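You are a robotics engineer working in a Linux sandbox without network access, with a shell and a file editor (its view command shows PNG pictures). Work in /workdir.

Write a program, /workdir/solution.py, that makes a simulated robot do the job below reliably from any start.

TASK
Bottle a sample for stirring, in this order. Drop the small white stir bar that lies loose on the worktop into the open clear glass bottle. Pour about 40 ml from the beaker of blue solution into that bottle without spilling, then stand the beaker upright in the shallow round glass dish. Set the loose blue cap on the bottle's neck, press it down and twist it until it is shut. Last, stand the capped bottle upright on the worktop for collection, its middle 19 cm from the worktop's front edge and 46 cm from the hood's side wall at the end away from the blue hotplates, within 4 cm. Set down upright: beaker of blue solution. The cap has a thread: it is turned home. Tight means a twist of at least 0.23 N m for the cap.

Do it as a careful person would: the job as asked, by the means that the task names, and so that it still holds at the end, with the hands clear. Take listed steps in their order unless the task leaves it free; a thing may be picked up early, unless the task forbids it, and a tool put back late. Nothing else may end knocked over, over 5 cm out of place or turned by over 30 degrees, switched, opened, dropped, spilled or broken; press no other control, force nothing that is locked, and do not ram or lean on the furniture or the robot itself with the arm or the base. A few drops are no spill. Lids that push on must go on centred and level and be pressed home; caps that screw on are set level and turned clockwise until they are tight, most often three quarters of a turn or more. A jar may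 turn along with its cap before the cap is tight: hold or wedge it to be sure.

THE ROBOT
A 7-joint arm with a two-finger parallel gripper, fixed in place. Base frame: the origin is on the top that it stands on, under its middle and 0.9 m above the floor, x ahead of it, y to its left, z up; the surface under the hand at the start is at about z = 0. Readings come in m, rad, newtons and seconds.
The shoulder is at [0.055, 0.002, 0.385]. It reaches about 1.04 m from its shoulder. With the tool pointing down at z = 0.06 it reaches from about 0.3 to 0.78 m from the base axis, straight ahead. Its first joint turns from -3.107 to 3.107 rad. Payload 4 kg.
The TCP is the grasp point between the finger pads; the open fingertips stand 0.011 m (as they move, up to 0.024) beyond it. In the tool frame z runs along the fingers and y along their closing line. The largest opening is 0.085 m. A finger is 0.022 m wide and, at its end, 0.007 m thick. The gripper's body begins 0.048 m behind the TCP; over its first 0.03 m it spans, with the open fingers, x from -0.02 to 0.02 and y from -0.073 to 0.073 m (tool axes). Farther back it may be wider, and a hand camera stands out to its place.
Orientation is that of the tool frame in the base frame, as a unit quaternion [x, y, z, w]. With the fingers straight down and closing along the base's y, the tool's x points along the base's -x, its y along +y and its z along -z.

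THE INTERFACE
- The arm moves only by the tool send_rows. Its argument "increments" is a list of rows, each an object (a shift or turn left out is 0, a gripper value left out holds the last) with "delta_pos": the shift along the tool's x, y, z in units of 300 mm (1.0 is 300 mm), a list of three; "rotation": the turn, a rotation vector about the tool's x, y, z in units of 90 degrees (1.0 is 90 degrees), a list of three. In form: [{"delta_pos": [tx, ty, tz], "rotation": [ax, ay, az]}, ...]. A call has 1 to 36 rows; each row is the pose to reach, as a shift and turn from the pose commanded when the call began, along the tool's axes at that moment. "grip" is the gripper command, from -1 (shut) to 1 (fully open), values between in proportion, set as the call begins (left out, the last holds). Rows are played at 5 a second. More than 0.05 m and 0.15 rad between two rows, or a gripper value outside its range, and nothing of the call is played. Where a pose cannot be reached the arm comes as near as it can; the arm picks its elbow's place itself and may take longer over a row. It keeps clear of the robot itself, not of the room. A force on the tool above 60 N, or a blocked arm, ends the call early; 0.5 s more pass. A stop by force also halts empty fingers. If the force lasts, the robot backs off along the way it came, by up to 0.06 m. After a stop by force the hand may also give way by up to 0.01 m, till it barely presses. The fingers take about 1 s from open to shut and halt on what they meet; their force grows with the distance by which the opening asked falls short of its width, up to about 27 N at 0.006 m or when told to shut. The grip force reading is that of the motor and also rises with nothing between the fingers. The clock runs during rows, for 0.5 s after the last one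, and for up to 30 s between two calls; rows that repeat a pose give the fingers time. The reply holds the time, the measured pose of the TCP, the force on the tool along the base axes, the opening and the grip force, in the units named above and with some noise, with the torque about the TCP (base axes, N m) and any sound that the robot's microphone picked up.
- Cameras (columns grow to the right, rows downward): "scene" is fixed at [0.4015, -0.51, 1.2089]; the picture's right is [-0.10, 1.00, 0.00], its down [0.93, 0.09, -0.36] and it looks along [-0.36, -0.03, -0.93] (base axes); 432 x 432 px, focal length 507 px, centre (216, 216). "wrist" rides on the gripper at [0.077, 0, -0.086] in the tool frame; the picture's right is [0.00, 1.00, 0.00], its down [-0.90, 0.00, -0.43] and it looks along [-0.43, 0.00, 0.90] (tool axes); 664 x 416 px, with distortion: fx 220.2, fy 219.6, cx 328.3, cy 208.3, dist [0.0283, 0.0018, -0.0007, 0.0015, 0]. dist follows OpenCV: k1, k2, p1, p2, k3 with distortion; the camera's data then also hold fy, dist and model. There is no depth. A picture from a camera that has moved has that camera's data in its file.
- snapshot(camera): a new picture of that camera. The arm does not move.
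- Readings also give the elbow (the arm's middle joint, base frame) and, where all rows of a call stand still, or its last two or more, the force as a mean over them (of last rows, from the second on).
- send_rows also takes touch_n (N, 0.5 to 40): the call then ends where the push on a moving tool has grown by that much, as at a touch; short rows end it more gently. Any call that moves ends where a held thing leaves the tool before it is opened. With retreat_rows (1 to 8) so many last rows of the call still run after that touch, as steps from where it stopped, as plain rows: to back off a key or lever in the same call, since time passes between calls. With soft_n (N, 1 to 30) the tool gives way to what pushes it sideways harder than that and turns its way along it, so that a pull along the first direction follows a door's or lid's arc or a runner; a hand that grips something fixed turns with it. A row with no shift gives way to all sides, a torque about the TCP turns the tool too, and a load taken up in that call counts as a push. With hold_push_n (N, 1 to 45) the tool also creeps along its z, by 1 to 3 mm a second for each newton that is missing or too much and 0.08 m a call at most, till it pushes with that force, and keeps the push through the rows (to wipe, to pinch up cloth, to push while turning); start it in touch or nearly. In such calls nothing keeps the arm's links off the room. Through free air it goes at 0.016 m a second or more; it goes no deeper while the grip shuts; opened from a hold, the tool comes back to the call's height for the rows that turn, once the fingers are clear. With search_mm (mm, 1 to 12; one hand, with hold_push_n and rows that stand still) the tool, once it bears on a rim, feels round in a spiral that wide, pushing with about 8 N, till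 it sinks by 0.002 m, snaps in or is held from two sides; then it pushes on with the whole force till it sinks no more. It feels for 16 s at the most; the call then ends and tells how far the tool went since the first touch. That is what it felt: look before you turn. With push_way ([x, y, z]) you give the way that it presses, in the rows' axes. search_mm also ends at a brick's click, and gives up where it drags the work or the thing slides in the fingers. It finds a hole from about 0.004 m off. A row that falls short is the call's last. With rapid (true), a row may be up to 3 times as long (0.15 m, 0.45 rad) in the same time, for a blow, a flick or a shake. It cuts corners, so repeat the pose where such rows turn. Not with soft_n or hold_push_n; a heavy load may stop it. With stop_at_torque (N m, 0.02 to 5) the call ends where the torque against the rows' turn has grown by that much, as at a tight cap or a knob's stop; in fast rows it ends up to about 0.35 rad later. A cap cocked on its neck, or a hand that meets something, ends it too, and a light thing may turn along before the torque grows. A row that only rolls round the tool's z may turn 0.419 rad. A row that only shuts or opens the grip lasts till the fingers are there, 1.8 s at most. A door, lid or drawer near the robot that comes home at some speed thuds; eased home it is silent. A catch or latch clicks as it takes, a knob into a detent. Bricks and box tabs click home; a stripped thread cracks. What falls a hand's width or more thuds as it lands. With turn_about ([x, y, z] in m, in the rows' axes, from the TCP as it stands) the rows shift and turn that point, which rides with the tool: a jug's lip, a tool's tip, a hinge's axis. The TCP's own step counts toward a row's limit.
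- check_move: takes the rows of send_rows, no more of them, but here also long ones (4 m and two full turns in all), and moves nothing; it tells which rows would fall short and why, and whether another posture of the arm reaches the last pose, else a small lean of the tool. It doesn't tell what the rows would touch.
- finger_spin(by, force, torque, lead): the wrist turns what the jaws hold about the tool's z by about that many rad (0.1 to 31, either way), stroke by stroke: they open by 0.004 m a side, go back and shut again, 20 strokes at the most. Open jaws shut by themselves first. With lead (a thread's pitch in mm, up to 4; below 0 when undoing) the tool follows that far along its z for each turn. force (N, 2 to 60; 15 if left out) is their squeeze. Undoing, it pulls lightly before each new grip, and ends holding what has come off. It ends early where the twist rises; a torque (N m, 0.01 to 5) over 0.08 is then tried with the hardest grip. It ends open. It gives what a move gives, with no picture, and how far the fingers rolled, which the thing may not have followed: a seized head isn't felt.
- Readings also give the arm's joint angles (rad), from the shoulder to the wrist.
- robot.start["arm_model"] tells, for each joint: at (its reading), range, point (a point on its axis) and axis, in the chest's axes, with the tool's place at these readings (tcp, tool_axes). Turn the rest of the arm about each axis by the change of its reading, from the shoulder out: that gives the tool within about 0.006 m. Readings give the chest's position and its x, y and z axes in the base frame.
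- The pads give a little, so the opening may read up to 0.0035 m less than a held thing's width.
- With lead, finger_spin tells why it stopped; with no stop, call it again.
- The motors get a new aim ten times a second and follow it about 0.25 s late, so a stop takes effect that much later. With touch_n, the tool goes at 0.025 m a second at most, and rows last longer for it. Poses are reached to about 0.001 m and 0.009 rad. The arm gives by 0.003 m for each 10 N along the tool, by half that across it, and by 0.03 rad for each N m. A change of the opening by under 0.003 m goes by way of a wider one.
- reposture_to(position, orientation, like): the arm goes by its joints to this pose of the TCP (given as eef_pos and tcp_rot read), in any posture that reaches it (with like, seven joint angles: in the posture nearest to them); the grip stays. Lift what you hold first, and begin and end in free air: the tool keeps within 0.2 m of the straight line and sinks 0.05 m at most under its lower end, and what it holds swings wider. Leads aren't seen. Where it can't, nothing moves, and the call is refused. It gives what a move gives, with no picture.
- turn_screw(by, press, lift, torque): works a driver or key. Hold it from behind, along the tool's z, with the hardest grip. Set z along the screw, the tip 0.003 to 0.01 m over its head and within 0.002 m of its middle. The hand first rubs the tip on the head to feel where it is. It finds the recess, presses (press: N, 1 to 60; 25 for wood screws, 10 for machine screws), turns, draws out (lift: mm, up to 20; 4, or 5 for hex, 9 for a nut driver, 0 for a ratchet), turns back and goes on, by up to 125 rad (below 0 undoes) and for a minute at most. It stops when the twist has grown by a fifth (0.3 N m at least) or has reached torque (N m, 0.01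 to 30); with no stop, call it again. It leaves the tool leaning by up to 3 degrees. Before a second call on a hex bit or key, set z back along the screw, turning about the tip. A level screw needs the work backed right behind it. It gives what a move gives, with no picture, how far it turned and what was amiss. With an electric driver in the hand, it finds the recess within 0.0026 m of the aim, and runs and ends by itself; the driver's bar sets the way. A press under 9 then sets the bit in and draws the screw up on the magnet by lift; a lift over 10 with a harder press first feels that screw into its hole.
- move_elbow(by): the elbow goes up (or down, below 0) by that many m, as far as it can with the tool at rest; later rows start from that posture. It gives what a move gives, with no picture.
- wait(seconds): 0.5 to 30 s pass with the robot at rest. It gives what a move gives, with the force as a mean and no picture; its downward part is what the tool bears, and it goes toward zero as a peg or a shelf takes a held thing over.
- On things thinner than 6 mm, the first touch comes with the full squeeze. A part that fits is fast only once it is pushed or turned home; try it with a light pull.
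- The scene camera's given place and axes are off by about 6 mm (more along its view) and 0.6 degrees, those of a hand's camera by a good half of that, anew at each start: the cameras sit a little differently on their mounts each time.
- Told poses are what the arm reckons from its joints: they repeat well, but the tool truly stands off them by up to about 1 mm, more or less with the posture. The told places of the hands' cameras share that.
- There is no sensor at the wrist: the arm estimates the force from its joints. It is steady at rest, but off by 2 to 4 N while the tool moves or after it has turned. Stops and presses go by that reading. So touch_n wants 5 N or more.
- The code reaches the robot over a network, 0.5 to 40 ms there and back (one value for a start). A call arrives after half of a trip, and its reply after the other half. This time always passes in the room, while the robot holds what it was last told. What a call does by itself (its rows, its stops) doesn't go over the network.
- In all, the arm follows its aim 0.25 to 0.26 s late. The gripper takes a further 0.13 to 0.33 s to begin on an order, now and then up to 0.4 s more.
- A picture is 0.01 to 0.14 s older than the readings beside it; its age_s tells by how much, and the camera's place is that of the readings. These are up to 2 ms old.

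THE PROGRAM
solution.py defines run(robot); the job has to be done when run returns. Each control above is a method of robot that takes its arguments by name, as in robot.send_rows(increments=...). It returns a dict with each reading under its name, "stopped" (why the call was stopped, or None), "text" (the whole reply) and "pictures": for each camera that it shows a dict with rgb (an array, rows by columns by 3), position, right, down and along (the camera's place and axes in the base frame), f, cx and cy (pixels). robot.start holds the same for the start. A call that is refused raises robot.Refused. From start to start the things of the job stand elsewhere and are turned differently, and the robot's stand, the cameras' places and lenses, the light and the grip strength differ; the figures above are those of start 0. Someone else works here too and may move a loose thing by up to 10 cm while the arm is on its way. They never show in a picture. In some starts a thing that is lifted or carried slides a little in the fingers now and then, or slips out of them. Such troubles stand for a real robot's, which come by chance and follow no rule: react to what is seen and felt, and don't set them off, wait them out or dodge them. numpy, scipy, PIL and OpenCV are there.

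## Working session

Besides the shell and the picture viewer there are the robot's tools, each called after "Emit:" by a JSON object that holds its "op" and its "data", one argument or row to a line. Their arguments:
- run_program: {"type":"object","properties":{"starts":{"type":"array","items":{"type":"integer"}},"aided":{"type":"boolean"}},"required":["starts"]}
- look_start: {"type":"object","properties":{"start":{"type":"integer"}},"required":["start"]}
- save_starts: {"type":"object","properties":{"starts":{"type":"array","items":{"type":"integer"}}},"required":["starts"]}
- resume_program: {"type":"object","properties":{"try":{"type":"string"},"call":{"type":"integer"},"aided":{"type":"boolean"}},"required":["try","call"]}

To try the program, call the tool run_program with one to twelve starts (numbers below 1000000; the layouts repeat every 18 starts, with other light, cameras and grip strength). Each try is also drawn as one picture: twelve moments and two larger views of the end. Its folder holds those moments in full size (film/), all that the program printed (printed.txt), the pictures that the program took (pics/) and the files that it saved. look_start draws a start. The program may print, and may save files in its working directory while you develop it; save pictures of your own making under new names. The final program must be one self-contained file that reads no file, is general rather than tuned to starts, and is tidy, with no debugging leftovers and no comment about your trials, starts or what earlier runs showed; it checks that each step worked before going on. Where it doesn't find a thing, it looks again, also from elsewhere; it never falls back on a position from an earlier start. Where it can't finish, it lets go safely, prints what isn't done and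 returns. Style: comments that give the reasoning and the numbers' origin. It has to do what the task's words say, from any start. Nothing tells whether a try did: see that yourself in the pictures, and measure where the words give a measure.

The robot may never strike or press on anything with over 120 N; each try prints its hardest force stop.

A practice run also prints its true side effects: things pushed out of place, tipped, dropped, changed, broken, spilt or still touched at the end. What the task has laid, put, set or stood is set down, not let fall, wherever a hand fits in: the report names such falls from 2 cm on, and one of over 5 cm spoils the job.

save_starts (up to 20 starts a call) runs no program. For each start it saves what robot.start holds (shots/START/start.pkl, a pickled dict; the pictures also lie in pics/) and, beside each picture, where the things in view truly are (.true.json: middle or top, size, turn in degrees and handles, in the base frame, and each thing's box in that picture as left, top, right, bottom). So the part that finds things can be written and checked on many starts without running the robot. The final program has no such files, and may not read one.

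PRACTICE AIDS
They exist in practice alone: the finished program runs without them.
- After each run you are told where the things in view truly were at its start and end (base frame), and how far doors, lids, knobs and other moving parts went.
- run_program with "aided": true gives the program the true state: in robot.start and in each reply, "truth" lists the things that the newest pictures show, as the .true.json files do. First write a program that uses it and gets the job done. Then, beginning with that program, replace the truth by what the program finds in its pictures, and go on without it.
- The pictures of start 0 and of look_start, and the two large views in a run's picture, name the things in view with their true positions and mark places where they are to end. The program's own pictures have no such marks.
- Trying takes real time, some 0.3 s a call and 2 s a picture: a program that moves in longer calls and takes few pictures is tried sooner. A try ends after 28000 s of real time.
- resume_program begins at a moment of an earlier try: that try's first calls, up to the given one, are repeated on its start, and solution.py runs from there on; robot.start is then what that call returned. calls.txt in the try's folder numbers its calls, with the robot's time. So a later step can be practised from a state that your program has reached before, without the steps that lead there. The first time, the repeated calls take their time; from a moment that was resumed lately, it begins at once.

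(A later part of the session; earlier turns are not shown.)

```bash
cd /workdir && cat src/p5_job.py
```

```text
# ---------------------------------------------------------------- the job

DOSE, LEAST_DOSE, TIGHT = 40, 35, 0.23
# The cap is turned by the fingertips on its top, with nearly the most that hold_push_n gives. At this opening
# the fingers' links stand in line under the push; wider, they fold at the knuckle, and narrower, the tips skid.
TIPS_APART, PUSH = 0.015, 44
PITCH = 0.004
ATTEMPTS = 12
AZIMUTHS = rad(np.arange(0, 360, 20))


class Job(Worker):
    def __init__(self, robot):
        super().__init__(robot)
        self.bar_let_go = self.bar_in = self.cap_on = self.cap_tight = self.bottle_still = False
        self.full, self.poured, self.thread_travel = None, 0.0, 0.0

    def find_things(self, shift):
        """Surveys the worktop, and takes from it how the last step has ended."""
        places, names = self.places, ['beaker', 'dish', 'bottle', 'cap']
        views = self.survey(names + ['bar'] * (not self.bar_in) + ['capped'] * self.cap_on, shift)
        if 'capped' in places:
            names = ['beaker', 'dish', 'capped']
        elif 'bottle' in places and 'cap' in places:
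            self.cap_on = False
        # A bar that was let go in the mouth and lies nowhere on the worktop is in the bottle.
        if self.bar_let_go and 'bottle' in places and apart(places.get('bar', places['bottle']), places['bottle']) < 0.035:
            self.bar_in = True
        names += ['bar'] * (not self.bar_in)
        for name in set(places) - set(names):
            del places[name]
        if missing := [name for name in names if name not in places]:
            raise Trouble('not found: ' + ', '.join(missing))
        if self.goal is None:
            self.measure_room(views)

    # The stir bar

    def bar_grasps(self, _):
        """The fingertips stop 2 mm over the worktop and take the bar by one half, so that the other
        can dip into the mouth. A bar taken a little askew swings into line as they shut."""
        for angle in self.angles['bar'] + np.array([0, np.pi]):
            for skew in (0, -12, 12, -24, 24):
                for lean in (0, -12, 12, -24):
                    azimuth, axes = angle + rad(skew), tool_axes(angle + rad(skew), rad(lean))
                    z = 0.002 + finger_tip(0.01) * np.cos(rad(lean)) + 0.011 * abs(np.sin(rad(lean)))
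                    middle = self.places['bar'] + heading(azimuth) * 0.008 * (1 + lean / 24)
                    tool = at(middle - axes[:, 2] * 0.021, z), axes
                    yield self.grasp('bar', tool, azimuth, 0.00015 * abs(skew) + 0.00012 * abs(lean))

    def bar_over_mouth(self, hold, azimuth):
        """The bar points down into the mouth at 60 degrees, with the fingertips 5 mm over the rim."""
        axes = turn(UP * azimuth) @ turn([0, -rad(60), 0])
        pose = holding_at(hold, self.places['bottle'] + 0.0015 * heading(azimuth) - axes[:, 2] * BAR_RADIUS, axes)
        lowest = (pose[1] @ [-0.011, 0, finger_tip(0.022)])[2]
        return raised(pose, RINGS['bottle'].top + 0.005 - lowest)

    def bar_drops(self, hold):
        for azimuth in AZIMUTHS:
            pose = self.bar_over_mouth(hold, azimuth)
            # Seen from a hand that leans more, the mouth is too flat an ellipse.
            look, over = facing(self.places['bottle'], tool_axes(azimuth, rad(40))), raised(pose, HOVER)
            yield Move([look, over, pose, over], ('bottle',), 0, None, azimuth)

    def drop_bar(self):
        if not self.take('bar', self.bar_grasps, self.bar_drops):
            raise Trouble('there is no clear way to the bar')
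        self.bar_let_go = False
        self.carry(raised(self.arm.aim, HOVER))
        move = self.bring('bottle', self.bar_drops)
        pose = self.bar_over_mouth(self.hold, move.azimuth)
        self.carry(raised(pose, HOVER), shifted(pose, UP * 0.02))
        if self.feel_down(pose, 10) > 0.003 or not self.has_hold():
            raise Trouble('the bar did not reach the mouth')
        self.arm.grip(0.022)
        self.hold = None
        self.carry(raised(pose, HOVER))
        self.arm.grip(0.085)
        self.bar_let_go = True
        self.bar_in = self.bar_shows_in_bottle(move.azimuth)
        if not self.bar_in:
            raise Trouble('the bar does not show in the bottle')

    def bar_shows_in_bottle(self, azimuth):
        """Looks through the glass from beside the neck. Gleams shift from view to view, the bar does not."""
        bottle, views, found = self.places['bottle'], [], []
        for swing, off in ((0, 0.08), (25, 0.1), (-25, 0.1), (0, 0.12), (15, 0.06), (-15, 0.06)):
            over = at(bottle - off * heading(azimuth + rad(swing)), 0.325)
            pose = camera_at(over, tool_axes(azimuth, rad(40)))
            if self.is_clear(pose):
                self.carry(pose)
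                views.append(self.look())
                found += [s for s in bar_sightings(views[-1], around(bottle, 0.03), 0.07) if apart(s.centre, bottle) < 0.028]
                if agreeing(found, views, 0.005):
                    return bool(self.sight(views[-1], 'bottle'))
        return False

    # The beaker

    def leaning_grasp(self, place, azimuth):
        """Leaning 45 degrees toward the spout, the hand is as far from level before the pour as after it."""
        return at(place, 0.045), tool_axes(azimuth, rad(45))

    def pouring_grasps(self, _):
        spout = self.angles['beaker']
        for skew in (0, -15, 15, -30, 30):
            yield self.grasp('beaker', self.leaning_grasp(self.places['beaker'], spout + rad(skew)), spout,
                             0.00015 * abs(skew))

    def upright_grasps(self, _):
        """With the spout clear of the fingers: from straight above, or leaning where that is out of reach."""
        spout = self.angles['beaker']
        for skew in rad([0, 180, -25, 25, 155, 205, -50, 50, 130, 230]):
            for lean in (0, 20, 40):
                tool = at(self.places['beaker'], 0.055 - 0.0002 * lean), tool_axes(spout + skew, rad(lean))
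                yield self.grasp('beaker', tool, spout, 0.001 * abs(np.sin(skew)) + 0.00003 * lean)

    def pouring_stands(self):
        """Places and spout directions, near the beaker, that leave the leaning hand room and easy reach."""
        start = self.places['beaker']
        for place in self.free_places('beaker', np.array([start[0], np.clip(start[1], 0.55, 0.75)]), 14):
            for i, azimuth in enumerate(rad([120, 150, 90, 60, 180, 30])):
                grasp = self.leaning_grasp(place, azimuth)
                if (place[1] > 0.54 and abs(wrap(azimuth - self.angles['beaker'])) > rad(20)
                        and self.room.hand(line(raised(grasp, HOVER), grasp, 0.05), 0.085, ('beaker',)) > 0.015):
                    yield 0.015 * apart(place, start) + 0.0005 * i, place, azimuth

    def turn_beaker(self):
        """Stands the beaker so that it can be taken for pouring."""
        stands = list(self.pouring_stands())

        def turnings(hold):
            return [stand_move(hold, place, 0, azimuth, (), cost) for cost, place, azimuth in stands]

        if not self.take('beaker', self.upright_grasps, turnings):
            raise Trouble('there is no clear way to the beaker')
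        self.carry(shifted(self.arm.aim, UP * 0.012))
        plan = self.plan(turnings)
        if not plan:
            raise Trouble('there is no free place to turn the beaker')
        self.move_over(plan[0].poses[1])
        self.lower(plan[0].poses[1])
        self.release()
        self.seek('beaker')

    def move_over(self, pose):
        """Carries the load over a pose: 12 mm over the worktop where the way is free, else over everything."""
        low = shifted(pose, UP * 0.012)
        if self.arm.aim[0][2] < low[0][2] + 0.01 and self.is_clear(low):
            self.carry(low, step=0.012)
        else:
            self.carry(raised(self.arm.aim, HOVER), raised(pose, HOVER))

    def pouring(self, hold, azimuth, tilt):
        """The tool pose for a tilt of the beaker. The lip stays 3 mm short of the mouth's middle,
        as low over it as the beaker's wall allows."""
        axes = turn(UP * azimuth) @ turn([0, tilt, 0])
        height = 0.136 + np.interp(tilt, rad([0, 30, 40, 50, 70]), [0.11, 0.07, 0.024, 0.014, 0.008])
        return holding_at(hold, at(self.places['bottle'], height) - 0.003 * heading(azimuth) - axes @ LIP, axes)

    def pours(self, hold):
        for azimuth in np.r_[AZIMUTHS, AZIMUTHS + rad(10)]:
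            poses = [self.pouring(hold, azimuth, tilt) for tilt in rad([0, 30, 45, 74, 45, 30, 0])]
            yield Move([facing(self.places['bottle'], poses[0][1])] + poses, ('bottle',), 0, hold, azimuth)

    def dish_moves(self, hold):
        for move in self.standings(hold, self.places['dish'], 0.003, ('dish',)):
            yield move._replace(poses=[facing(self.places['dish'], move.poses[0][1])] + move.poses)

    def follow_mouth(self):
        """With the beaker just over the bottle, so that it hides part of the rim: whether
        the mouth is where it should be. Its place is refined by what shows."""
        view = self.look()
        mouth = fit_ring(view, self.places['bottle'], RINGS['bottle'], least=0.3)
        if not mouth or mouth.score < 0.5 or apart(mouth.centre, self.places['bottle']) > 0.005:
            return False
        ray = (mouth.centre - view.camera()[0]) @ view.camera()[1]
        self.places['bottle'] = view.onto(ray[None], UP * RINGS['bottle'].top)[0]
        return True

    def follow_rim(self):
        """Corrects the hold by where the beaker's rim shows; returns the picture, the rim's centre and its bulge."""
        view = self.look()
        view.open[:] = 1
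        base, axes = compose(self.arm.pose, self.hold.pose)
        rim, bulge = held_rim(view, base + axes[:, 2] * LIP[2], axes)
        if (np.abs(bulge) < 0.0008).mean() < 0.45:
            raise Trouble("the beaker's rim does not show where the hand should hold it")
        self.hold = Hold('beaker', compose(inverse(self.arm.pose), (rim - axes[:, 2] * LIP[2], axes)))
        return view, rim, bulge

    def gauge(self):
        """Lets the solution settle, and measures how the upright beaker sits in the hand; returns the ml in it."""
        for _ in range(3):
            self.robot.wait(seconds=2)
            view, rim, bulge = self.follow_rim()
            if (surface := held_surface(view, rim)) is not None:
                break
        else:
            raise Trouble('the level in the beaker cannot be read')
        axes = compose(self.arm.pose, self.hold.pose)[1]
        bulge = ndimage.gaussian_filter1d(np.clip(bulge, -0.0005, 0.004), 2, mode='wrap')
        bulge[np.cos(ROUND) < 0.7] = 0
        peak = np.maximum(bulge - 0.5 * bulge.max(), 0)
        if bulge.max() > 0.001:
            axes = axes @ turn(UP * (peak @ wrap(ROUND)) / peak.sum())
        depth = np.linalg.norm(rim - surface)
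        # The line from surface to rim gives the beaker's axis to about half a degree.
        tipped = np.cross(axes[:, 2], (rim - surface) / depth)
        if np.linalg.norm(tipped) > rad(0.7):
            axes = turn(tipped) @ axes
        self.hold = Hold('beaker', compose(inverse(self.arm.pose), (rim - axes[:, 2] * LIP[2], axes)))
        return 1e6 * np.pi * BORE ** 2 * (DEPTH - depth)

    def pour_once(self, end):
        """Tilts the beaker over the bottle as far as end; returns the ml that it holds afterwards."""
        azimuth = self.bring('bottle', self.pours, self.dish_moves).azimuth

        def tilt_through(*tilts):
            self.carry(*[self.pouring(self.hold, azimuth, tilt) for tilt in tilts])

        tilt_through(0)
        volume = self.gauge()
        # Well before the solution reaches the lip, mouth and rim are both close under the camera.
        ready = tilt_that_keeps(volume) - rad(8)
        tilt_through(*np.linspace(0, ready - rad(4), 9)[1:])
        if self.follow_mouth():
            self.follow_rim()
            tilt_through(ready)
            # A thin stream clings to the spout and dribbles, so the tilt is brisk both ways;
            # 2 s let the solution run down to the lip's level.
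            there = np.linspace(ready, end, int(np.ceil((end - ready) / rad(6))) + 1)[1:]
            back = np.linspace(end, ready, int(np.ceil((end - ready) / rad(7.5))) + 1)[1:]
            if self.arm.play([self.pouring(self.hold, azimuth, tilt) for tilt in [*there, *[end] * 10, *back]]):
                tilt_through(ready)
        tilt_through(*np.linspace(ready, 0, 9)[1:])
        return self.gauge()

    def pour(self):
        if not self.take('beaker', self.pouring_grasps, self.pours, self.dish_moves):
            self.turn_beaker()
            if not (self.take('beaker', self.pouring_grasps, self.pours, self.dish_moves)
                    or self.take('beaker', self.pouring_grasps, self.pours)):
                raise Trouble('the beaker cannot be taken for pouring')
        self.carry(raised(self.arm.aim, HOVER))
        volume = self.gauge()
        self.full = self.full or volume
        extra = 0.0
        for _ in range(4):
            self.poured = self.full - volume
            if self.poured >= LEAST_DOSE:
                return
            end = tilt_that_keeps(self.full - DOSE) + extra
            before, volume = volume, self.pour_once(end)
            # A short pour tells by how much the beaker lags behind the hand.
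            if before - volume > 2:
                extra = np.clip(end - tilt_that_keeps(volume), 0, rad(4))
        raise Trouble(f'only {self.poured:.0f} ml are poured')

    def beaker_in_dish(self):
        return not self.hold and apart(self.places['beaker'], self.places['dish']) < 0.013

    def stand_beaker(self):
        if not self.hold:
            if not self.take('beaker', self.upright_grasps, self.dish_moves):
                raise Trouble('there is no clear way from the beaker to the dish')
            self.carry(raised(self.arm.aim, HOVER))
        move = self.bring('dish', self.dish_moves)
        self.follow_rim()
        if self.lower(standing(self.hold, self.places['dish'], 0.003, move.azimuth)) > 0.007:
            # Either it has slid down in the fingers, or it is on the dish's rim, 12 mm over the floor.
            if self.follow_rim()[1][2] > LIP[2] + 0.01:
                self.carry(raised(self.arm.aim, HOVER))
                raise Trouble("the beaker bears on something higher than the dish's floor")
        self.release()
        self.undisturbed('beaker')
        self.undisturbed('dish')
        if not self.beaker_in_dish():
            raise Trouble('the beaker does not stand in the dish')

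    # The cap

    def cap_grasps(self, _):
        """The pads cover the cap's whole height. Close to the bottle the hand may lean away from it."""
        for azimuth in rad(np.arange(0, 360, 30)):
            for lean in (0, -10, 10):
                axes = tool_axes(azimuth, rad(lean))
                tool = at(self.places['cap'] - axes[:, 2] * 0.012, 0.026 + 0.0001 * abs(lean)), axes
                yield self.grasp('cap', tool, azimuth, 0.0004 * abs(lean))

    def cap_moves(self, hold):
        """Loose on the neck, the cap's lower edge is 0.12 m high."""
        for move in self.standings(hold, self.places['bottle'], 0.12, ('bottle',)):
            yield move._replace(poses=[facing(self.places['bottle'], move.poses[0][1])] + move.poses)

    def set_cap(self):
        if not self.take('cap', self.cap_grasps, self.cap_moves):
            raise Trouble('there is no clear way to the cap')
        self.carry(raised(self.arm.aim, HOVER))
        move = self.bring('bottle', self.cap_moves)
        pose = standing(self.hold, self.places['bottle'], 0.12, move.azimuth)
        # A cap that has caught on the rim stops 16 mm high.
        if self.lower(pose) > 0.012:
            self.find_neck(pose)
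        self.release()
        del self.places['cap']
        self.places['capped'] = at(self.places.pop('bottle'), LOOSE_TOP)
        self.cap_on = True

    def find_neck(self, pose):
        """The cap has under a millimetre of play. Rubbing it round on the rim would only rock the light bottle,
        so it is lifted and tried again at points of a spiral, each of which covers a radius of 0.7 mm."""
        lag = at(pose[0] - self.arm.pose[0], 0)
        for k in range(24):
            spot = shifted(pose, lag + 0.0007 * np.sqrt(k) * heading(2.4 * k))
            self.carry(shifted(self.arm.aim, UP * 0.006), raised(spot, self.arm.aim[0][2] + 0.006))
            self.arm.play(line(self.arm.aim, spot, 0.002), touch_n=6)
            if self.arm.pose[0][2] - pose[0][2] < 0.012:
                self.feel_down(spot, 6, 0.012)
                return
        raise Trouble('the cap does not go down over the neck')

    def strokes(self, _):
        """Clockwise turns with the fingertips on the cap's top, as long as the arm has room for."""
        position = at(self.places['capped'], self.capped_top + finger_tip(TIPS_APART))
        for span, cost in ((170, 0), (120, 0.004), (80, 0.008)):
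            for azimuth in AZIMUTHS:
                poses = [(position, tool_axes(azimuth - rad(span) * k)) for k in (0, 0.6, 0.8, 1)]
                yield self.grasp('capped', poses[0], azimuth, cost)._replace(
                    poses=[raised(poses[0], HOVER), *poses, raised(poses[-1], HOVER)])

    def stroke(self, poses):
        """Presses the cap down and turns it through the poses; returns how many turns
        it went, how far it sank, and the twist on the last part."""
        arm = self.arm
        arm.grip(TIPS_APART)
        if abs(self.feel_down(poses[0], 8, 0.008)) > 0.006:
            raise Trouble("the fingertips did not meet the cap's top")
        # The push bends the arm outward, which would drag the bottle; so it is built up in
        # three steps, and after each the hand gives way to the side force by 0.8 mm a newton.
        eased = np.zeros(3)
        for push in (PUSH / 3, PUSH * 2 / 3, PUSH):
            arm.play([arm.aim] * 8, hold_push_n=push)
            give = 0.0008 * at(arm.force, 0)
            arm.play([shifted(arm.aim, give)] * 3, hold_push_n=push)
            eased += give
        start, twists = arm.pose, []
        for _, axes in poses[1:]:
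            if arm.play(line(arm.aim, (arm.aim[0], axes)), hold_push_n=PUSH) or arm.gap > 2 * TIPS_APART:
                twists = []
                break
            twists.append(arm.reply['torque'][2])
        end = arm.pose
        # Back the way it was loaded. As the fingers spring back, the robot may take that for a lost load and stop.
        arm.go(end[0] - eased + UP * 0.0009 * PUSH, step=0.008)
        for _ in range(3):
            arm.aim = arm.pose
            if not arm.go(at(end[0], HOVER)):
                break
        self.places['capped'] = at(end[0], self.capped_top)
        turns = Rotation.from_matrix(start[1].T @ end[1]).magnitude() / (2 * np.pi)
        # The torque reading has an offset that changes with the posture; the free hand tells it.
        twist = np.mean(twists) - arm.reply['torque'][2] if twists else 0.0
        return turns, min(start[0][2] - end[0][2], 1.2 * PITCH * turns), twist

    def tighten(self):
        """One hand cannot hold the bottle too, so the push does: the worktop's friction takes about 0.009 N m
        for each newton, 0.4 N m in all. Gripped from the side, the cap would slide through the pads at half that
        push. The cap is tight when the thread has drawn it down, and then, over two strokes, it sinks much less
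        than the pitch would have it and turns against that friction. A twist reads true to about 0.15 N m."""
        last = np.zeros(3)
        for _ in range(14):
            move = self.approach('capped', self.strokes)
            if not move:
                raise Trouble('there is no room to turn the cap')
            stroke = np.array(self.stroke(move.poses[1:-1]))
            self.thread_travel += stroke[1]
            self.capped_top = np.clip(LOOSE_TOP - self.thread_travel, HOME_TOP, LOOSE_TOP)
            (turns, sunk, twist), last = (last + stroke) / 2, stroke
            if self.thread_travel > PITCH / 2 and sunk < 0.6 * PITCH * turns and twist > TIGHT + 0.1:
                self.cap_tight = True
                return
        raise Trouble('the cap does not come tight')

    # The bottle

    def deliveries(self, hold):
        """The place asked for; if something stands close by, one up to 25 mm off it."""
        for off, angle in [(0, 0)] + [(0.025, angle) for angle in rad(np.arange(0, 360, 60))]:
            place = self.goal + off * heading(angle)
            for move in self.standings(hold, place, 0, cost=0.3 * off):
                yield move._replace(poses=[shifted(move.poses[1], UP * 0.012), move.poses[1], move.poses[2]])

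    def bottle_grasps(self, _):
        """By the cap, with the fingertips level with its lower edge, 15 mm over the bottle's shoulder."""
        for azimuth in rad(np.arange(0, 360, 30)):
            move = self.grasp('capped', (at(self.places['capped'], 0.144), tool_axes(azimuth)), azimuth, 0)
            yield move._replace(poses=move.poses[:2] + [shifted(move.poses[1], UP * 0.012)])

    def bottle_delivered(self):
        return 'capped' in self.places and apart(self.places['capped'], self.goal) < 0.03

    def deliver(self):
        if not self.take('capped', self.bottle_grasps, self.deliveries):
            raise Trouble('there is no clear way for the bottle')
        self.carry(shifted(self.arm.aim, UP * 0.012))
        plan = self.plan(self.deliveries)
        if not plan:
            raise Trouble('there is no clear way for the bottle')
        self.move_over(plan[0].poses[1])
        self.lower(plan[0].poses[1])
        self.release()
        self.undisturbed('capped')
        if not self.bottle_delivered():
            raise Trouble('the bottle does not stand at its place')

    def contents_rest(self):
        """Whether the bottle's floor looks alike for 6 s. Blurred by 2 mm, grain changes it
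        by under a tenth, and a moving bar by a third or more."""
        floor, last = grid(*around(self.places['capped'], 0.024), 0.012, 0.001), None
        for _ in range(5):
            view = self.look()
            shade = cv2.GaussianBlur(view.sample(view.grey, floor), (0, 0), 2)
            shade -= np.median(shade)
            if last is not None and np.abs(shade - last).max() > 0.18:
                return False
            last = shade
            self.robot.wait(seconds=1)
        return True

    def steady(self):
        """The bar may keep moving in a bottle that has been set down; a short grip on the bottle stills it."""
        for _ in range(5):
            self.bottle_still = self.contents_rest()
            if self.bottle_still:
                return
            if self.take('capped', self.bottle_grasps):
                self.release()
        raise Trouble('the stir bar keeps moving in the bottle')

    def steps(self):
        """What is left to do, in order."""
        known = all(name in self.places for name in ('beaker', 'dish'))
        steps = [(self.bar_in, 'drop the stir bar into the bottle', self.drop_bar),
                 (self.poured >= LEAST_DOSE, f'pour {DOSE} ml into the bottle', self.pour),
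                 (known and self.beaker_in_dish(), 'stand the beaker in the dish', self.stand_beaker),
                 (self.cap_on, 'set the cap on the bottle', self.set_cap),
                 (self.cap_tight, 'tighten the cap', self.tighten),
                 (self.bottle_delivered(), 'stand the bottle at its place', self.deliver),
                 (self.bottle_still, 'see that bottle and bar are at rest', self.steady)]
        return [(text, step) for done, text, step in steps if not done]


def run(robot):
    job = Job(robot)
    # After any trouble the hand is emptied, and all is found anew, from other places than before.
    for attempt in range(ATTEMPTS + 1):
        try:
            if attempt > 0:
                job.empty_hand()
            if attempt < ATTEMPTS:
                job.find_things(0.03 * heading(2.4 * attempt) * (attempt > 0))
                while steps := job.steps():
                    print(f'Next: {steps[0][0]}.')
                    steps[0][1]()
            break
        except (Trouble, robot.Refused) as trouble:
            print(f'Trouble: {trouble}.')
            # Blocked twice, the arm is not where the model of the room has it; going on would only ram.
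            if job.arm.blocks > 1:
                break
    left = [text for text, _ in job.steps()]
    print('Not done: ' + '; '.join(left) + '.' if left else f'Done, with {job.poured:.0f} ml poured.')
```

```bash
cd /workdir && cat dev/log.py dev/shift.py dev/ed.py dev/off.py dev/vm.py dev/replay.py; ls runs | tail -30
```

```text
# ---- development logging
import pickle as _pk, time as _tm, traceback as _tb
_NAMES={'bottle':'sample bottle','beaker':'beaker of blue solution','dish':'glass dish','cap':'cap','bar':'long stir bar','capped':'cap'}
_SKIP=('clock','eef_pos','tcp_rot','contact_force','torque','finger_gap','finger_force','elbow','chest position','chest axes',"joints allow a turn about the tool's z of",'joint angles','mean force','truth')
_L=open('log.txt','w'); _S={'n':0,'truth':{},'t0':_tm.time()}
def _log(*a): print(*a,file=_L,flush=True)
_print=print
def print(*a,**k):
    _print(*a,**k)
    if 'file' not in k: _log('>>',*a)
_read=Arm.read
def _r(self,reply):
    _read(self,reply); _S['clock']=reply['clock']
    ex=[l[:200] for l in reply['text'].split('\n') if l.split(':')[0] not in _SKIP and l.strip()]
    R=self.pose[1]
    _log('  %.1f'%reply['clock'],np.round(self.pose[0],4).tolist(),'az%.0f l%.0f'%(np.degrees(azimuth_of(R[:,0])),np.degrees(np.arcsin(R[2,0]))),'gap',reply['finger_gap'],'ff',reply['finger_force'],'F',np.round(self.force,1).tolist(),'Tz',reply['torque'][2],*[e for e in ex if 'head leant' not in e and 'hardest press' not in e],'q',reply['joint angles'])
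    return reply
Arm.read=_r
def _look(self):
    o=self.robot.snapshot(camera='wrist'); _S['n']+=1
    _S['truth']={t['name']:t for t in o.get('truth',[])}
    args=(o['pictures']['wrist'],self.frame,self.mount,self.arm.pose,self.arm.gap,load_of(self.hold))
    _pk.dump((args,dict(self.places),tuple(self.hold) if self.hold else None,_S['truth']),open('v%03d.pkl'%_S['n'],'wb'))
    e=[]
    for k,p in self.places.items():
        t=_S['truth'].get(_NAMES[k])
        if t: e.append('%s%s'%(k,np.round(1000*(p-self.frame@t['centre'])[:2]).astype(int).tolist()))
    if self.hold and _NAMES[self.hold.name] in _S['truth']:
        t=_S['truth'][_NAMES[self.hold.name]]; b,R=compose(self.arm.pose,self.hold.pose); c=b+R[:,2]*{'bar':0.005,'cap':0.013,'beaker':0.038,'capped':0.129}[self.hold.name]
        e.append('HELD %s yaw %s/%.0f tilt %s/%.0f'%(np.round(1000*(c-self.frame@t['centre']),1).tolist(),t['yaw'],np.degrees(azimuth_of(self.frame@R[:,0])),t['tilt'],np.degrees(np.arccos(min(1,R[2,2])))))
    c,b=_S['truth'].get('cap'),_S['truth'].get('sample bottle')
    if c and b and c['centre'][2]>0.1: e.append('REL %d z %s'%((b['yaw']-c['yaw'])%360,c['centre'][2]))
    _log('LOOK',_S['n'],*e)
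    return View(*args)
Worker.look=_look
def _wrap(cls,name,show=lambda r:''):
    f=getattr(cls,name)
    def g(self,*a,**k):
        t=_tm.process_time(); _log('CALL',name,[x for x in a if isinstance(x,(str,float,int))])
        r=f(self,*a,**k); _log('END',name,show(r),'%.1fs'%(_tm.process_time()-t)); return r
    setattr(cls,name,g)
for _n in ('seek','approach','bring','release','empty_hand'): _wrap(Worker,_n)
for _n in ('undisturbed','feel_down'): _wrap(Worker,_n,lambda r:r)
_wrap(Worker,'sight',lambda r:r and (np.round(r.centre,4).tolist(),round(r.score,2)))
_wrap(Worker,'plan',lambda r:r and 'cost %.4f'%r[0].cost)
_wrap(Job,'gauge',lambda r:round(r,1))
_wrap(Job,'stroke',lambda r:'sunk %.2f twist %.2f'%(1000*r[1],r[2]))
for _n in ('follow_mouth','contents_rest'): _wrap(Job,_n,lambda r:r)
_ft=Job.find_things
def _f(self,*a):
    try: _ft(self,*a)
    finally: _log('FOUND',{k:np.round(v[:2],4).tolist() for k,v in self.places.items()},{k:round(np.degrees(v)) for k,v in self.angles.items()},'mount',np.round(self.mount*1000,1).tolist(),'goal',self.goal)
Job.find_things=_f
_run=run
def run(robot):
    try: _run(robot)
    except Exception: _log(_tb.format_exc()); raise
    _print('clock',_S['clock'],'looks',_S['n'],'real %.0f cpu %.0f'%(_tm.time()-_S['t0'],_tm.process_time()))

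# ---- development: pretend that things were moved, by falsifying where they are believed to be
_done=set()
def _falsify(job,name,tag):
    if tag in _done or name not in job.places: return
    _done.add(tag)
    rng=np.random.default_rng(int(abs(job.robot.start['joint angles'][0])*1e3)+int(job.robot.start['pictures']['wrist']['rgb'].sum())%1000+len(_done))
    if rng.random()<0.35: return
    for _ in range(200):
        p=job.places[name]+heading(rng.uniform(0,6.3))*rng.uniform(0.03,0.1)
        if job.room.front+0.07<p[0]<job.room.front+0.31 and job.room.loose(at(p,0.01)[None],(name,))[0]>BODIES[name][0][0]+0.012:
            _log('>> FALSIFY',tag,np.round(1000*(p-job.places[name]))); job.places[name]=p; return
_ap,_br=Worker.approach,Worker.bring
def _a(self,name,*s):
    _falsify(self,name,'take '+name); return _ap(self,name,*s)
def _b(self,name,*s):
    if self.hold.name!='cap' or True: _falsify(self,name,'bring %s to %s'%(self.hold.name,name))
    return _br(self,name,*s)
Worker.approach,Worker.bring=_a,_b
def sub(path, a, b):
    s=open(path).read(); assert s.count(a)==1,(path,a[:80],s.count(a)); open(path,'w').write(s.replace(a,b))
def between(path, a, b, new):
    s=open(path).read(); assert s.count(a)==1,(path,a,s.count(a)); i=s.index(a); j=s.index(b,i+1) if b else len(s); open(path,'w').write(s[:i]+new+s[j:])
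p0,p1,p2,p3,p4,p5=['/workdir/src/'+n for n in ('p0_head.py','p1_kin.py','p2_view.py','p3_find.py','p4_hand.py','p5_job.py')]
import sys,pickle,glob,time,json,os,types
import numpy as np, cv2
np.set_printoptions(precision=4,suppress=True,linewidth=160)
src=''.join(open(f).read() for f in sorted(glob.glob('/workdir/src/p*.py')))
exec(compile(src,'solution_all','exec'))
def mkview(o,rep,F,mount):
    tool=(F@np.array(rep['eef_pos']),F@Rotation.from_quat(rep['tcp_rot']).as_matrix())
    return View(o['pictures']['wrist'],F,mount,tool,rep['finger_gap'])
def load(path):
    start,out=pickle.load(open(path,'rb'));s=np.sign(start['eef_pos'][1]);F=np.diag([s,s,1.0]);mount=np.zeros(6)
    T={}
    for o in [start]+[o for o,r in out]:
        for t in o.get('truth',[]):
            if 'centre' in t: T[t['name']]=dict(t,centre=F@np.array(t['centre']),yaw=t.get('yaw',0)+(180 if s<0 else 0))
    return [mkview(o,r,F,mount) for o,r in out],T,F,mount
def bgr(x): return np.clip(x[...,::-1]-8,0,255).astype(np.uint8)
def lv(run,n):
    args,places,hold,truth=pickle.load(open(f'/workdir/runs/{run}/v{n:03d}.pkl','rb')); return View(*args),places,(Hold(*hold) if hold else None),truth
# usage: vm.py cols scale crop|- run:n,n,n ...
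exec(open('/workdir/dev/off.py').read())
cols,sc,crop=int(sys.argv[1]),float(sys.argv[2]),sys.argv[3]; ims=[]
for a in sys.argv[4:]:
    run,ns=a.split(':')
    for n in map(int,ns.split(',')):
        im=bgr(lv(run,n)[0].rgb)
        if crop!='-': x0,y0,x1,y1=map(int,crop.split(',')); im=im[y0:y1,x0:x1]
        im=cv2.resize(im,None,fx=sc,fy=sc,interpolation=cv2.INTER_CUBIC if sc>1 else cv2.INTER_AREA); cv2.putText(im,f'{run[:14]} {n}',(3,14),0,0.45,(0,0,255),1); ims.append(im)
while len(ims)%cols: ims.append(ims[0]*0)
cv2.imwrite('/workdir/view/a.png',np.vstack([np.hstack(ims[i:i+cols]) for i in range(0,len(ims),cols)]))
exec(open('/workdir/dev/off.py').read())
import re
class R:
    class Refused(Exception): pass
def job_at(run,n,q=None,views=range(1,13)):
    s=int(run.split('start')[1]); robot=R(); robot.start=pickle.load(open(f'/workdir/shots/{s}/start.pkl','rb'))
    j=Job(robot); vs=[lv(run,k)[0] for k in views]
    j.places.update(lv(run,max(views)+1)[1]); j.measure_room(vs); j.taken=dict(j.places)
    v,places,hold,truth=lv(run,n); j.places.clear(); j.places.update(places); j.hold=hold
    if hold: j.taken_from=j.taken.get(hold.name)
    if q is None:
        txt=open(f'/workdir/runs/{run}/log.txt').read(); txt=txt[:re.search(r'LOOK %d\b'%n,txt).start()]
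        q=eval(re.findall(r' q (\[.*\])',txt)[-1])
    j.arm.q=np.array(q); p,r,_,_=j.arm.kin.forward(j.arm.q[None]); j.arm.pose=j.arm.aim=(p[0],r[0])
    j.arm.gap=WIDTH[hold.name] if hold else 0.085
    return j
032_start18
032_start19
032_start21
032_start24
032_start25
032_start28
032_start32
035_start19
035_start20
035_start27
035_start28
035_start29
035_start30
035_start33
035_start35
035_start37
035_start58
036_start35
037_start35
041_start105
041_start111
041_start58
041_start80
041_start88
042_start41
042_start42
042_start43
042_start44
042_start45
042_start48
```

```bash
cd /workdir && for r in 042_start41 042_start48 042_start45; do echo == $r; grep -E "^>>|END stroke|END gauge" runs/$r/log.txt | cut -c1-120; tail -3 runs/$r/printed.txt; done
```

```text
== 042_start41
>> Next: drop the stir bar into the bottle.
>> Next: pour 40 ml into the bottle.
END gauge 76.2 0.1s
>> FALSIFY bring beaker to bottle [-54.  48.   0.]
END gauge 78.8 0.1s
END gauge 36.3 0.2s
>> Next: stand the beaker in the dish.
>> Next: set the cap on the bottle.
>> FALSIFY take cap [68.  0.  0.]
>> FALSIFY bring cap to bottle [-41. -23.   0.]
>> Next: tighten the cap.
>> FALSIFY take capped [ 6. 41.  0.]
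END stroke sunk 1.80 twist 0.02 0.1s
END stroke sunk 1.80 twist 0.12 0.1s
END stroke sunk 0.90 twist 0.50 0.1s
END stroke sunk 2.26 twist 0.22 0.1s
END stroke sunk 0.20 twist 0.42 0.1s
END stroke sunk -0.30 twist 0.00 0.1s
END stroke sunk 0.10 twist 0.36 0.1s
END stroke sunk -0.60 twist 0.00 0.1s
END stroke sunk 0.00 twist 0.41 0.1s
END stroke sunk 0.00 twist 0.00 0.1s
END stroke sunk -0.50 twist 0.00 0.1s
END stroke sunk 0.10 twist 0.26 0.1s
END stroke sunk -0.10 twist 0.22 0.1s
END stroke sunk -0.30 twist 0.47 0.1s
>> Next: stand the bottle at its place.
>> Next: see that bottle and bar are at rest.
>> Done, with 40 ml poured.
Next: see that bottle and bar are at rest.
Done, with 40 ml poured.
clock 849.5 looks 101 real 2287 cpu 85
== 042_start48
>> Next: drop the stir bar into the bottle.
>> FALSIFY take bar [89. 13.  0.]
>> FALSIFY bring bar to bottle [ 40. -43.   0.]
>> Next: pour 40 ml into the bottle.
>> FALSIFY take beaker [ -6. -32.   0.]
END gauge 77.7 0.1s
>> FALSIFY bring beaker to bottle [ 41. -54.   0.]
END gauge 78.8 0.1s
END gauge 36.2 0.1s
>> Next: stand the beaker in the dish.
>> FALSIFY bring beaker to dish [  8. -73.   0.]
>> Trouble: there is no clear way to the dish with the beaker.
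>> Next: stand the beaker in the dish.
>> Next: set the cap on the bottle.
>> FALSIFY take cap [ 0. 32.  0.]
>> FALSIFY bring cap to bottle [16. 29.  0.]
>> Next: tighten the cap.
END stroke sunk -0.10 twist 0.00 0.1s
END stroke sunk 1.50 twist -0.01 0.1s
END stroke sunk 1.80 twist 0.14 0.1s
END stroke sunk -0.20 twist 0.00 0.1s
END stroke sunk 0.00 twist 0.40 0.1s
END stroke sunk -0.70 twist 0.00 0.1s
END stroke sunk -0.10 twist 0.42 0.1s
END stroke sunk -0.30 twist 0.00 0.1s
END stroke sunk 1.36 twist 0.00 0.1s
END stroke sunk -0.30 twist 0.49 0.1s
END stroke sunk -0.30 twist 0.50 0.1s
>> Next: stand the bottle at its place.
>> Next: see that bottle and bar are at rest.
>> Done, with 41 ml poured.
Next: see that bottle and bar are at rest.
Done, with 41 ml poured.
clock 818.0 looks 120 real 2009 cpu 89
== 042_start45
>> Next: drop the stir bar into the bottle.
>> FALSIFY take bar [-37.  36.   0.]
>> Next: pour 40 ml into the bottle.
>> Trouble: the arm was stopped: stopped in row 8: the held thing left the tool; the commanded pose is now the measured 
>> Next: pour 40 ml into the bottle.
END gauge 77.8 0.1s
>> FALSIFY bring beaker to bottle [-35. -47.   0.]
>> Trouble: there is no clear way to the bottle with the beaker.
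>> Next: pour 40 ml into the bottle.
END gauge 78.3 0.1s
END gauge 78.0 0.1s
END gauge 35.1 0.1s
>> Next: stand the beaker in the dish.
>> FALSIFY bring beaker to dish [-27.  26.   0.]
>> Next: set the cap on the bottle.
>> Next: tighten the cap.
>> FALSIFY take capped [64. -3.  0.]
END stroke sunk 1.90 twist 0.03 0.1s
END stroke sunk 2.20 twist 0.02 0.1s
END stroke sunk 1.40 twist 0.49 0.1s
END stroke sunk 0.00 twist 0.47 0.1s
>> Next: stand the bottle at its place.
>> Next: see that bottle and bar are at rest.
>> Trouble: the stir bar keeps moving in the bottle.
>> Next: see that bottle and bar are at rest.
>> Done, with 43 ml poured.
Next: see that bottle and bar are at rest.
Done, with 43 ml poured.
clock 703.4 looks 124 real 1845 cpu 111
```

```bash
cd /workdir && for r in runs/03[25]_* runs/04*; do echo -n "$r: "; grep "END stroke" $r/log.txt | awk '{printf "%s/%s ", $4,$6}'; echo; done
```

```text
runs/032_start18: 
runs/032_start19: 
runs/032_start21: 
runs/032_start24: 
runs/032_start25: 
runs/032_start28: 
runs/032_start32: 
runs/035_start19: 2.00/0.05 1.60/0.03 0.50/0.41 -0.20/0.43 
runs/035_start20: 2.00/0.22 1.70/0.05 1.00/0.39 2.10/0.42 1.35/0.00 -0.20/0.00 -0.70/0.43 -0.60/0.00 -0.50/0.00 -0.40/0.46 1.10/0.35 
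runs/035_start27: 2.10/0.08 1.80/-0.09 1.70/0.46 0.80/0.48 0.00/0.49 
runs/035_start28: 2.00/0.10 1.70/-0.00 0.60/0.00 0.50/0.29 0.00/0.55 
runs/035_start29: 1.80/0.01 2.00/-0.05 2.27/0.24 0.00/0.27 0.00/0.45 
runs/035_start30: 2.10/0.01 1.80/0.06 0.60/0.00 0.00/0.35 0.20/0.23 0.40/0.34 -0.60/0.00 -0.80/0.00 0.00/0.25 -0.10/0.36 0.30/0.35 
runs/035_start33: 1.80/0.15 0.00/0.00 1.40/0.16 0.50/0.55 
runs/035_start35: 1.70/0.21 1.90/0.16 2.27/0.46 0.10/0.48 -0.20/0.30 
runs/035_start37: 1.70/0.10 1.50/0.00 0.80/0.00 0.00/0.53 -0.20/0.40 
runs/035_start58: 
runs/041_start105: 
runs/041_start111: 
runs/041_start58: 
runs/041_start80: 
runs/041_start88: 
runs/042_start41: 1.80/0.02 1.80/0.12 0.90/0.50 2.26/0.22 0.20/0.42 -0.30/0.00 0.10/0.36 -0.60/0.00 0.00/0.41 0.00/0.00 -0.50/0.00 0.10/0.26 -0.10/0.22 -0.30/0.47 
runs/042_start42: 1.70/0.11 1.90/0.12 0.50/0.00 -0.10/0.17 0.00/0.52 
runs/042_start43: 1.90/0.18 1.90/0.16 1.80/0.28 0.60/0.15 -0.10/0.36 1.35/0.00 -0.30/0.19 0.00/0.44 -0.20/0.34 
runs/042_start44: 1.90/0.13 1.60/0.18 0.70/0.00 -0.60/0.00 -0.50/0.00 0.20/0.48 -0.20/0.00 0.80/0.50 0.10/0.48 
runs/042_start45: 1.90/0.03 2.20/0.02 1.40/0.49 0.00/0.47 
runs/042_start48: -0.10/0.00 1.50/-0.01 1.80/0.14 -0.20/0.00 0.00/0.40 -0.70/0.00 -0.10/0.42 -0.30/0.00 1.36/0.00 -0.30/0.49 -0.30/0.50 
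```

```bash
cd /workdir && awk '/CALL stroke/{c++} c>=5 && c<=8' runs/042_start41/log.txt | sed 's/ q \[.*//' | cut -c1-230 | head -120
```

```text
CALL stroke []
  448.3 [-0.0106, 0.4925, 0.2056] az40 l-0 gap 0.0144 ff 0.0 F [-0.7, 0.5, -0.3] Tz -0.16
CALL feel_down [8, 0.008]
  453.6 [-0.0099, 0.4933, 0.1659] az40 l-0 gap 0.0148 ff 0.1 F [0.3, -1.4, -1.2] Tz 0.23 stopped in row 24: the force on the tool changed by as much as was asked; the commanded pose now lies on the row's line, as far along as the 
END feel_down -0.0015652068646759554 0.0s
  455.7 [-0.0099, 0.4937, 0.1658] az40 l-0 gap 0.0148 ff 0.4 F [0.4, -4.8, 13.4] Tz 0.22
  456.8 [-0.0095, 0.4925, 0.166] az40 l0 gap 0.0151 ff 0.5 F [0.9, 1.4, 13.9] Tz 0.17
  458.9 [-0.0094, 0.4928, 0.1658] az40 l0 gap 0.0151 ff 1.2 F [-0.3, -2.4, 28.0] Tz 0.18
  460.1 [-0.0092, 0.4922, 0.1658] az40 l0 gap 0.0158 ff 3.1 F [-0.6, 0.7, 29.1] Tz 0.09
  462.2 [-0.009, 0.4924, 0.1654] az40 l0 gap 0.0169 ff 4.2 F [-1.2, -3.5, 42.9] Tz 0.05
  463.8 [-0.0093, 0.4921, 0.1655] az40 l1 gap 0.0158 ff 5.3 F [0.4, -0.2, 43.6] Tz 0.02
  467.3 [-0.0073, 0.4916, 0.1653] az-61 l-0 gap 0.0155 ff 3.0 F [0.3, 1.6, 42.8] Tz 0.68
  469.0 [-0.008, 0.4915, 0.1653] az-96 l0 gap 0.0155 ff 3.0 F [-0.6, -1.7, 44.5] Tz 0.69
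  470.5 [-0.0101, 0.4915, 0.1653] az-130 l0 gap 0.0155 ff 3.7 F [-3.2, -1.4, 44.3] Tz 0.77
  472.1 [-0.011, 0.4913, 0.1672] az-131 l1 gap 0.018 ff 0.0 F [-1.8, -1.8, 0.3] Tz 0.44 stopped in row 6: the held thing left the tool; the commanded pose is now the measured one
  473.2 [-0.0099, 0.4912, 0.2152] az-131 l1 gap 0.0148 ff 0.0 F [-1.0, -1.7, -0.9] Tz 0.29
END stroke sunk 0.20 twist 0.42 0.1s
CALL approach ['capped']
CALL plan []
END plan cost 0.0000 2.2s
  481.3 [-0.0098, 0.4911, 0.215] az40 l-0 gap 0.0148 ff 0.1 F [0.8, 0.6, -1.1] Tz -0.07
  482.8 [-0.0098, 0.491, 0.2149] az40 l-0 gap 0.0655 ff 0.2 F [1.0, 0.4, -1.2] Tz -0.06
CALL undisturbed ['capped']
LOOK 72 dish[0, -1] beaker[-1, -2] capped[0, -1] REL 139 z 0.129
END undisturbed True 0.2s
  484.0 [-0.0087, 0.4914, 0.2047] az40 l-0 gap 0.0655 ff 0.1 F [-0.1, 1.7, -1.2] Tz 0.23
LOOK 73 dish[0, -1] beaker[-1, -2] capped[1, 0] REL 139 z 0.129
CALL sight ['capped']
END sight ([-0.0092, 0.4919, 0.143], np.float64(0.86)) 0.0s
END approach  2.7s
CALL stroke []
  485.6 [-0.0087, 0.4914, 0.2047] az40 l-0 gap 0.0151 ff 0.0 F [-0.2, 1.6, -1.1] Tz 0.22
CALL feel_down [8, 0.008]
  490.6 [-0.0085, 0.4916, 0.1659] az40 l-0 gap 0.0151 ff 0.5 F [-0.9, -2.6, -0.3] Tz 0.0 stopped in row 23: the force on the tool changed by as much as was asked; the commanded pose now lies on the row's line, as far along as the 
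END feel_down -0.0015652068646759554 0.0s
  492.7 [-0.0085, 0.492, 0.1658] az40 l-0 gap 0.0155 ff 0.2 F [-1.4, -5.4, 13.7] Tz -0.08
  493.8 [-0.0088, 0.4911, 0.1658] az40 l0 gap 0.0155 ff 0.2 F [-0.5, 0.4, 14.1] Tz -0.12
  495.9 [-0.0083, 0.4917, 0.1656] az40 l0 gap 0.0158 ff 1.3 F [-0.8, -3.0, 27.7] Tz -0.14
  497.6 [-0.008, 0.4907, 0.1656] az40 l0 gap 0.0151 ff 2.2 F [0.1, -0.6, 28.6] Tz -0.07
  499.7 [-0.0077, 0.4908, 0.1654] az40 l0 gap 0.0158 ff 3.4 F [-1.2, -4.6, 42.5] Tz -0.04
  500.8 [-0.0077, 0.4899, 0.1655] az40 l1 gap 0.0169 ff 5.9 F [0.5, 0.8, 42.8] Tz -0.08
  504.3 [-0.009, 0.4884, 0.1655] az-61 l-0 gap 0.0158 ff 3.0 F [-0.4, -1.8, 43.4] Tz 0.43
  506.0 [-0.0091, 0.488, 0.1656] az-96 l0 gap 0.0155 ff 2.7 F [1.1, -0.9, 44.1] Tz 0.5
  507.0 [-0.0095, 0.488, 0.1658] az-103 l-0 gap 0.0144 ff 0.0 F [-1.4, -3.8, 2.5] Tz 0.37 stopped in row 3: the held thing left the tool; the commanded pose is now the measured one
  508.9 [-0.0061, 0.4982, 0.2048] az-103 l-0 gap 0.0144 ff 0.0 F [-1.6, -2.6, -0.9] Tz 0.11
  509.8 [-0.0091, 0.4883, 0.2147] az-103 l-0 gap 0.0144 ff 0.0 F [-2.2, -3.7, -0.1] Tz 0.01
END stroke sunk -0.30 twist 0.00 0.1s
CALL approach ['capped']
CALL plan []
END plan cost 0.0000 2.1s
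  520.1 [-0.0096, 0.4881, 0.2145] az40 l-0 gap 0.0144 ff 0.0 F [2.3, 0.2, 0.9] Tz -0.07
  521.0 [-0.0095, 0.488, 0.2158] az40 l-0 gap 0.0144 ff 0.1 F [2.6, 0.0, 0.3] Tz -0.11
  522.5 [-0.0095, 0.488, 0.2156] az40 l-0 gap 0.0659 ff 0.2 F [2.7, 0.0, 0.4] Tz -0.12
CALL undisturbed ['capped']
LOOK 74 dish[0, -1] beaker[-1, -2] capped[-1, 1] REL 140 z 0.129
END undisturbed True 0.3s
  523.7 [-0.0074, 0.4866, 0.2053] az40 l-0 gap 0.0659 ff 0.2 F [2.2, -0.3, 0.1] Tz -0.2
LOOK 75 dish[0, -1] beaker[-1, -2] capped[0, 0] REL 140 z 0.129
CALL sight ['capped']
END sight ([-0.0074, 0.4868, 0.143], np.float64(0.83)) 0.0s
END approach  2.7s
CALL stroke []
  525.3 [-0.0074, 0.4866, 0.2053] az40 l-0 gap 0.0151 ff 0.1 F [2.2, -0.3, 0.0] Tz -0.17
CALL feel_down [8, 0.008]
  530.4 [-0.0074, 0.4864, 0.1659] az40 l-0 gap 0.0151 ff 0.1 F [-2.3, 0.6, 4.1] Tz 0.2 stopped in row 23: the force on the tool changed by as much as was asked; the commanded pose now lies on the row's line, as far along as the to
END feel_down -0.0015652068646759554 0.0s
  532.5 [-0.0072, 0.4873, 0.1659] az40 l-0 gap 0.0151 ff 0.0 F [-3.5, -2.1, 13.8] Tz 0.08
  533.6 [-0.0082, 0.4865, 0.166] az40 l0 gap 0.0151 ff 0.2 F [-0.3, -0.1, 13.6] Tz 0.13
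  535.7 [-0.0079, 0.4867, 0.1658] az40 l0 gap 0.0155 ff 1.3 F [-1.7, -2.6, 28.1] Tz 0.06
  536.8 [-0.0081, 0.4864, 0.1658] az40 l1 gap 0.0155 ff 0.5 F [0.2, 1.0, 28.2] Tz 0.01
  539.4 [-0.0081, 0.4869, 0.1655] az40 l1 gap 0.0158 ff 2.3 F [-0.6, -3.1, 41.6] Tz -0.04
  540.5 [-0.0078, 0.486, 0.1655] az40 l1 gap 0.0169 ff 2.3 F [0.2, 0.5, 43.4] Tz -0.09
  544.0 [-0.0085, 0.4876, 0.1653] az-61 l-0 gap 0.0155 ff 3.1 F [0.3, -2.1, 45.1] Tz 0.54
  545.8 [-0.0093, 0.4868, 0.1653] az-96 l0 gap 0.0151 ff 2.6 F [-0.3, -3.3, 46.0] Tz 0.82
  547.3 [-0.0112, 0.4879, 0.1654] az-130 l0 gap 0.0155 ff 3.4 F [-3.8, -3.0, 44.2] Tz 0.75
  548.8 [-0.0095, 0.4859, 0.1671] az-131 l1 gap 0.014 ff 0.0 F [-2.4, -3.5, 0.2] Tz 0.39 stopped in row 6: the held thing left the tool; the commanded pose is now the measured one
  550.4 [-0.0112, 0.4877, 0.2152] az-131 l1 gap 0.0151 ff 0.0 F [-4.7, -2.2, -1.3] Tz 0.34
END stroke sunk 0.10 twist 0.36 0.1s
CALL approach ['capped']
CALL plan []
END plan cost 0.0000 2.3s
  558.6 [-0.0113, 0.488, 0.2156] az40 l-0 gap 0.0151 ff 0.1 F [-0.9, -3.8, -1.4] Tz -0.03
  560.2 [-0.0113, 0.4878, 0.2152] az40 l-0 gap 0.0659 ff 0.1 F [-0.9, -3.7, -1.0] Tz -0.03
CALL undisturbed ['capped']
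LOOK 76 dish[0, -1] beaker[-1, -2] capped[1, 0] REL 139 z 0.129
END undisturbed True 0.3s
  561.4 [-0.0109, 0.4877, 0.2049] az40 l-0 gap 0.0659 ff 0.0 F [-0.3, -2.5, -0.5] Tz -0.04
LOOK 77 dish[0, -1] beaker[-1, -2] capped[1, -1] REL 139 z 0.129
CALL sight ['capped']
END sight ([-0.0113, 0.4876, 0.143], np.float64(0.85)) 0.0s
END approach  2.9s
CALL stroke []
  563.1 [-0.0109, 0.4876, 0.2046] az40 l-0 gap 0.0151 ff 0.0 F [-0.2, -2.5, -0.4] Tz -0.03
CALL feel_down [8, 0.008]
  568.3 [-0.0109, 0.4874, 0.1657] az40 l-0 gap 0.0151 ff 0.1 F [-1.0, 1.2, 2.0] Tz 0.13 stopped in row 23: the force on the tool changed by as much as was asked; the commanded pose now lies on the row's line, as far along as the t
END feel_down -0.001765206864675961 0.0s
  570.4 [-0.0108, 0.4881, 0.1659] az40 l-0 gap 0.0155 ff 0.2 F [-1.4, -1.6, 13.6] Tz 0.05
  571.5 [-0.0111, 0.4877, 0.1659] az40 l0 gap 0.0155 ff 0.4 F [0.6, 0.1, 13.8] Tz 0.1
  574.1 [-0.0109, 0.488, 0.1657] az40 l0 gap 0.0151 ff 1.4 F [-0.3, -4.0, 27.9] Tz -0.03
  575.2 [-0.0105, 0.487, 0.1656] az40 l0 gap 0.0151 ff 1.2 F [0.0, -0.1, 28.8] Tz -0.06
  577.3 [-0.0105, 0.4873, 0.1654] az40 l0 gap 0.0158 ff 2.8 F [-1.1, -3.0, 42.9] Tz -0.02
  578.4 [-0.0102, 0.4864, 0.1654] az40 l1 gap 0.0158 ff 3.3 F [1.0, 0.1, 44.0] Tz 0.0
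  582.0 [-0.0105, 0.4878, 0.1654] az-61 l-0 gap 0.0166 ff 3.8 F [-1.2, 0.3, 45.6] Tz 0.65
  583.0 [-0.0103, 0.4886, 0.166] az-69 l-0 gap 0.0148 ff 0.6 F [-0.9, 0.1, 5.5] Tz 0.34 stopped in row 3: the held thing left the tool; the commanded pose is now the measured one
  584.9 [-0.008, 0.4959, 0.2047] az-69 l-0 gap 0.0144 ff 0.1 F [-2.8, -0.7, 0.6] Tz 0.25
  585.8 [-0.0102, 0.4883, 0.2154] az-69 l-0 gap 0.0144 ff 0.0 F [-1.8, -1.0, -0.7] Tz 0.2
END stroke sunk -0.60 twist 0.00 0.1s
CALL approach ['capped']
CALL plan []
END plan cost 0.0000 2.5s
  594.9 [-0.0101, 0.4887, 0.215] az40 l0 gap 0.0144 ff 0.0 F [-0.4, 2.0, 1.3] Tz 0.11
  595.8 [-0.0101, 0.4887, 0.2151] az40 l0 gap 0.0144 ff 0.1 F [-0.3, 1.5, 1.7] Tz 0.15
  597.3 [-0.0101, 0.4887, 0.215] az40 l0 gap 0.0662 ff 0.0 F [-0.3, 1.5, 1.6] Tz 0.1
CALL undisturbed ['capped']
LOOK 78 dish[0, -1] beaker[-1, -2] capped[-2, 0] REL 139 z 0.129
END undisturbed True 0.3s
  598.5 [-0.0081, 0.4887, 0.2051] az40 l0 gap 0.0662 ff 0.1 F [-1.9, 0.6, 2.7] Tz 0.2
LOOK 79 dish[0, -1] beaker[-1, -2] capped[0, 0] REL 139 z 0.129
CALL sight ['capped']
END sight ([-0.0079, 0.489, 0.143], np.float64(0.87)) 0.0s
```

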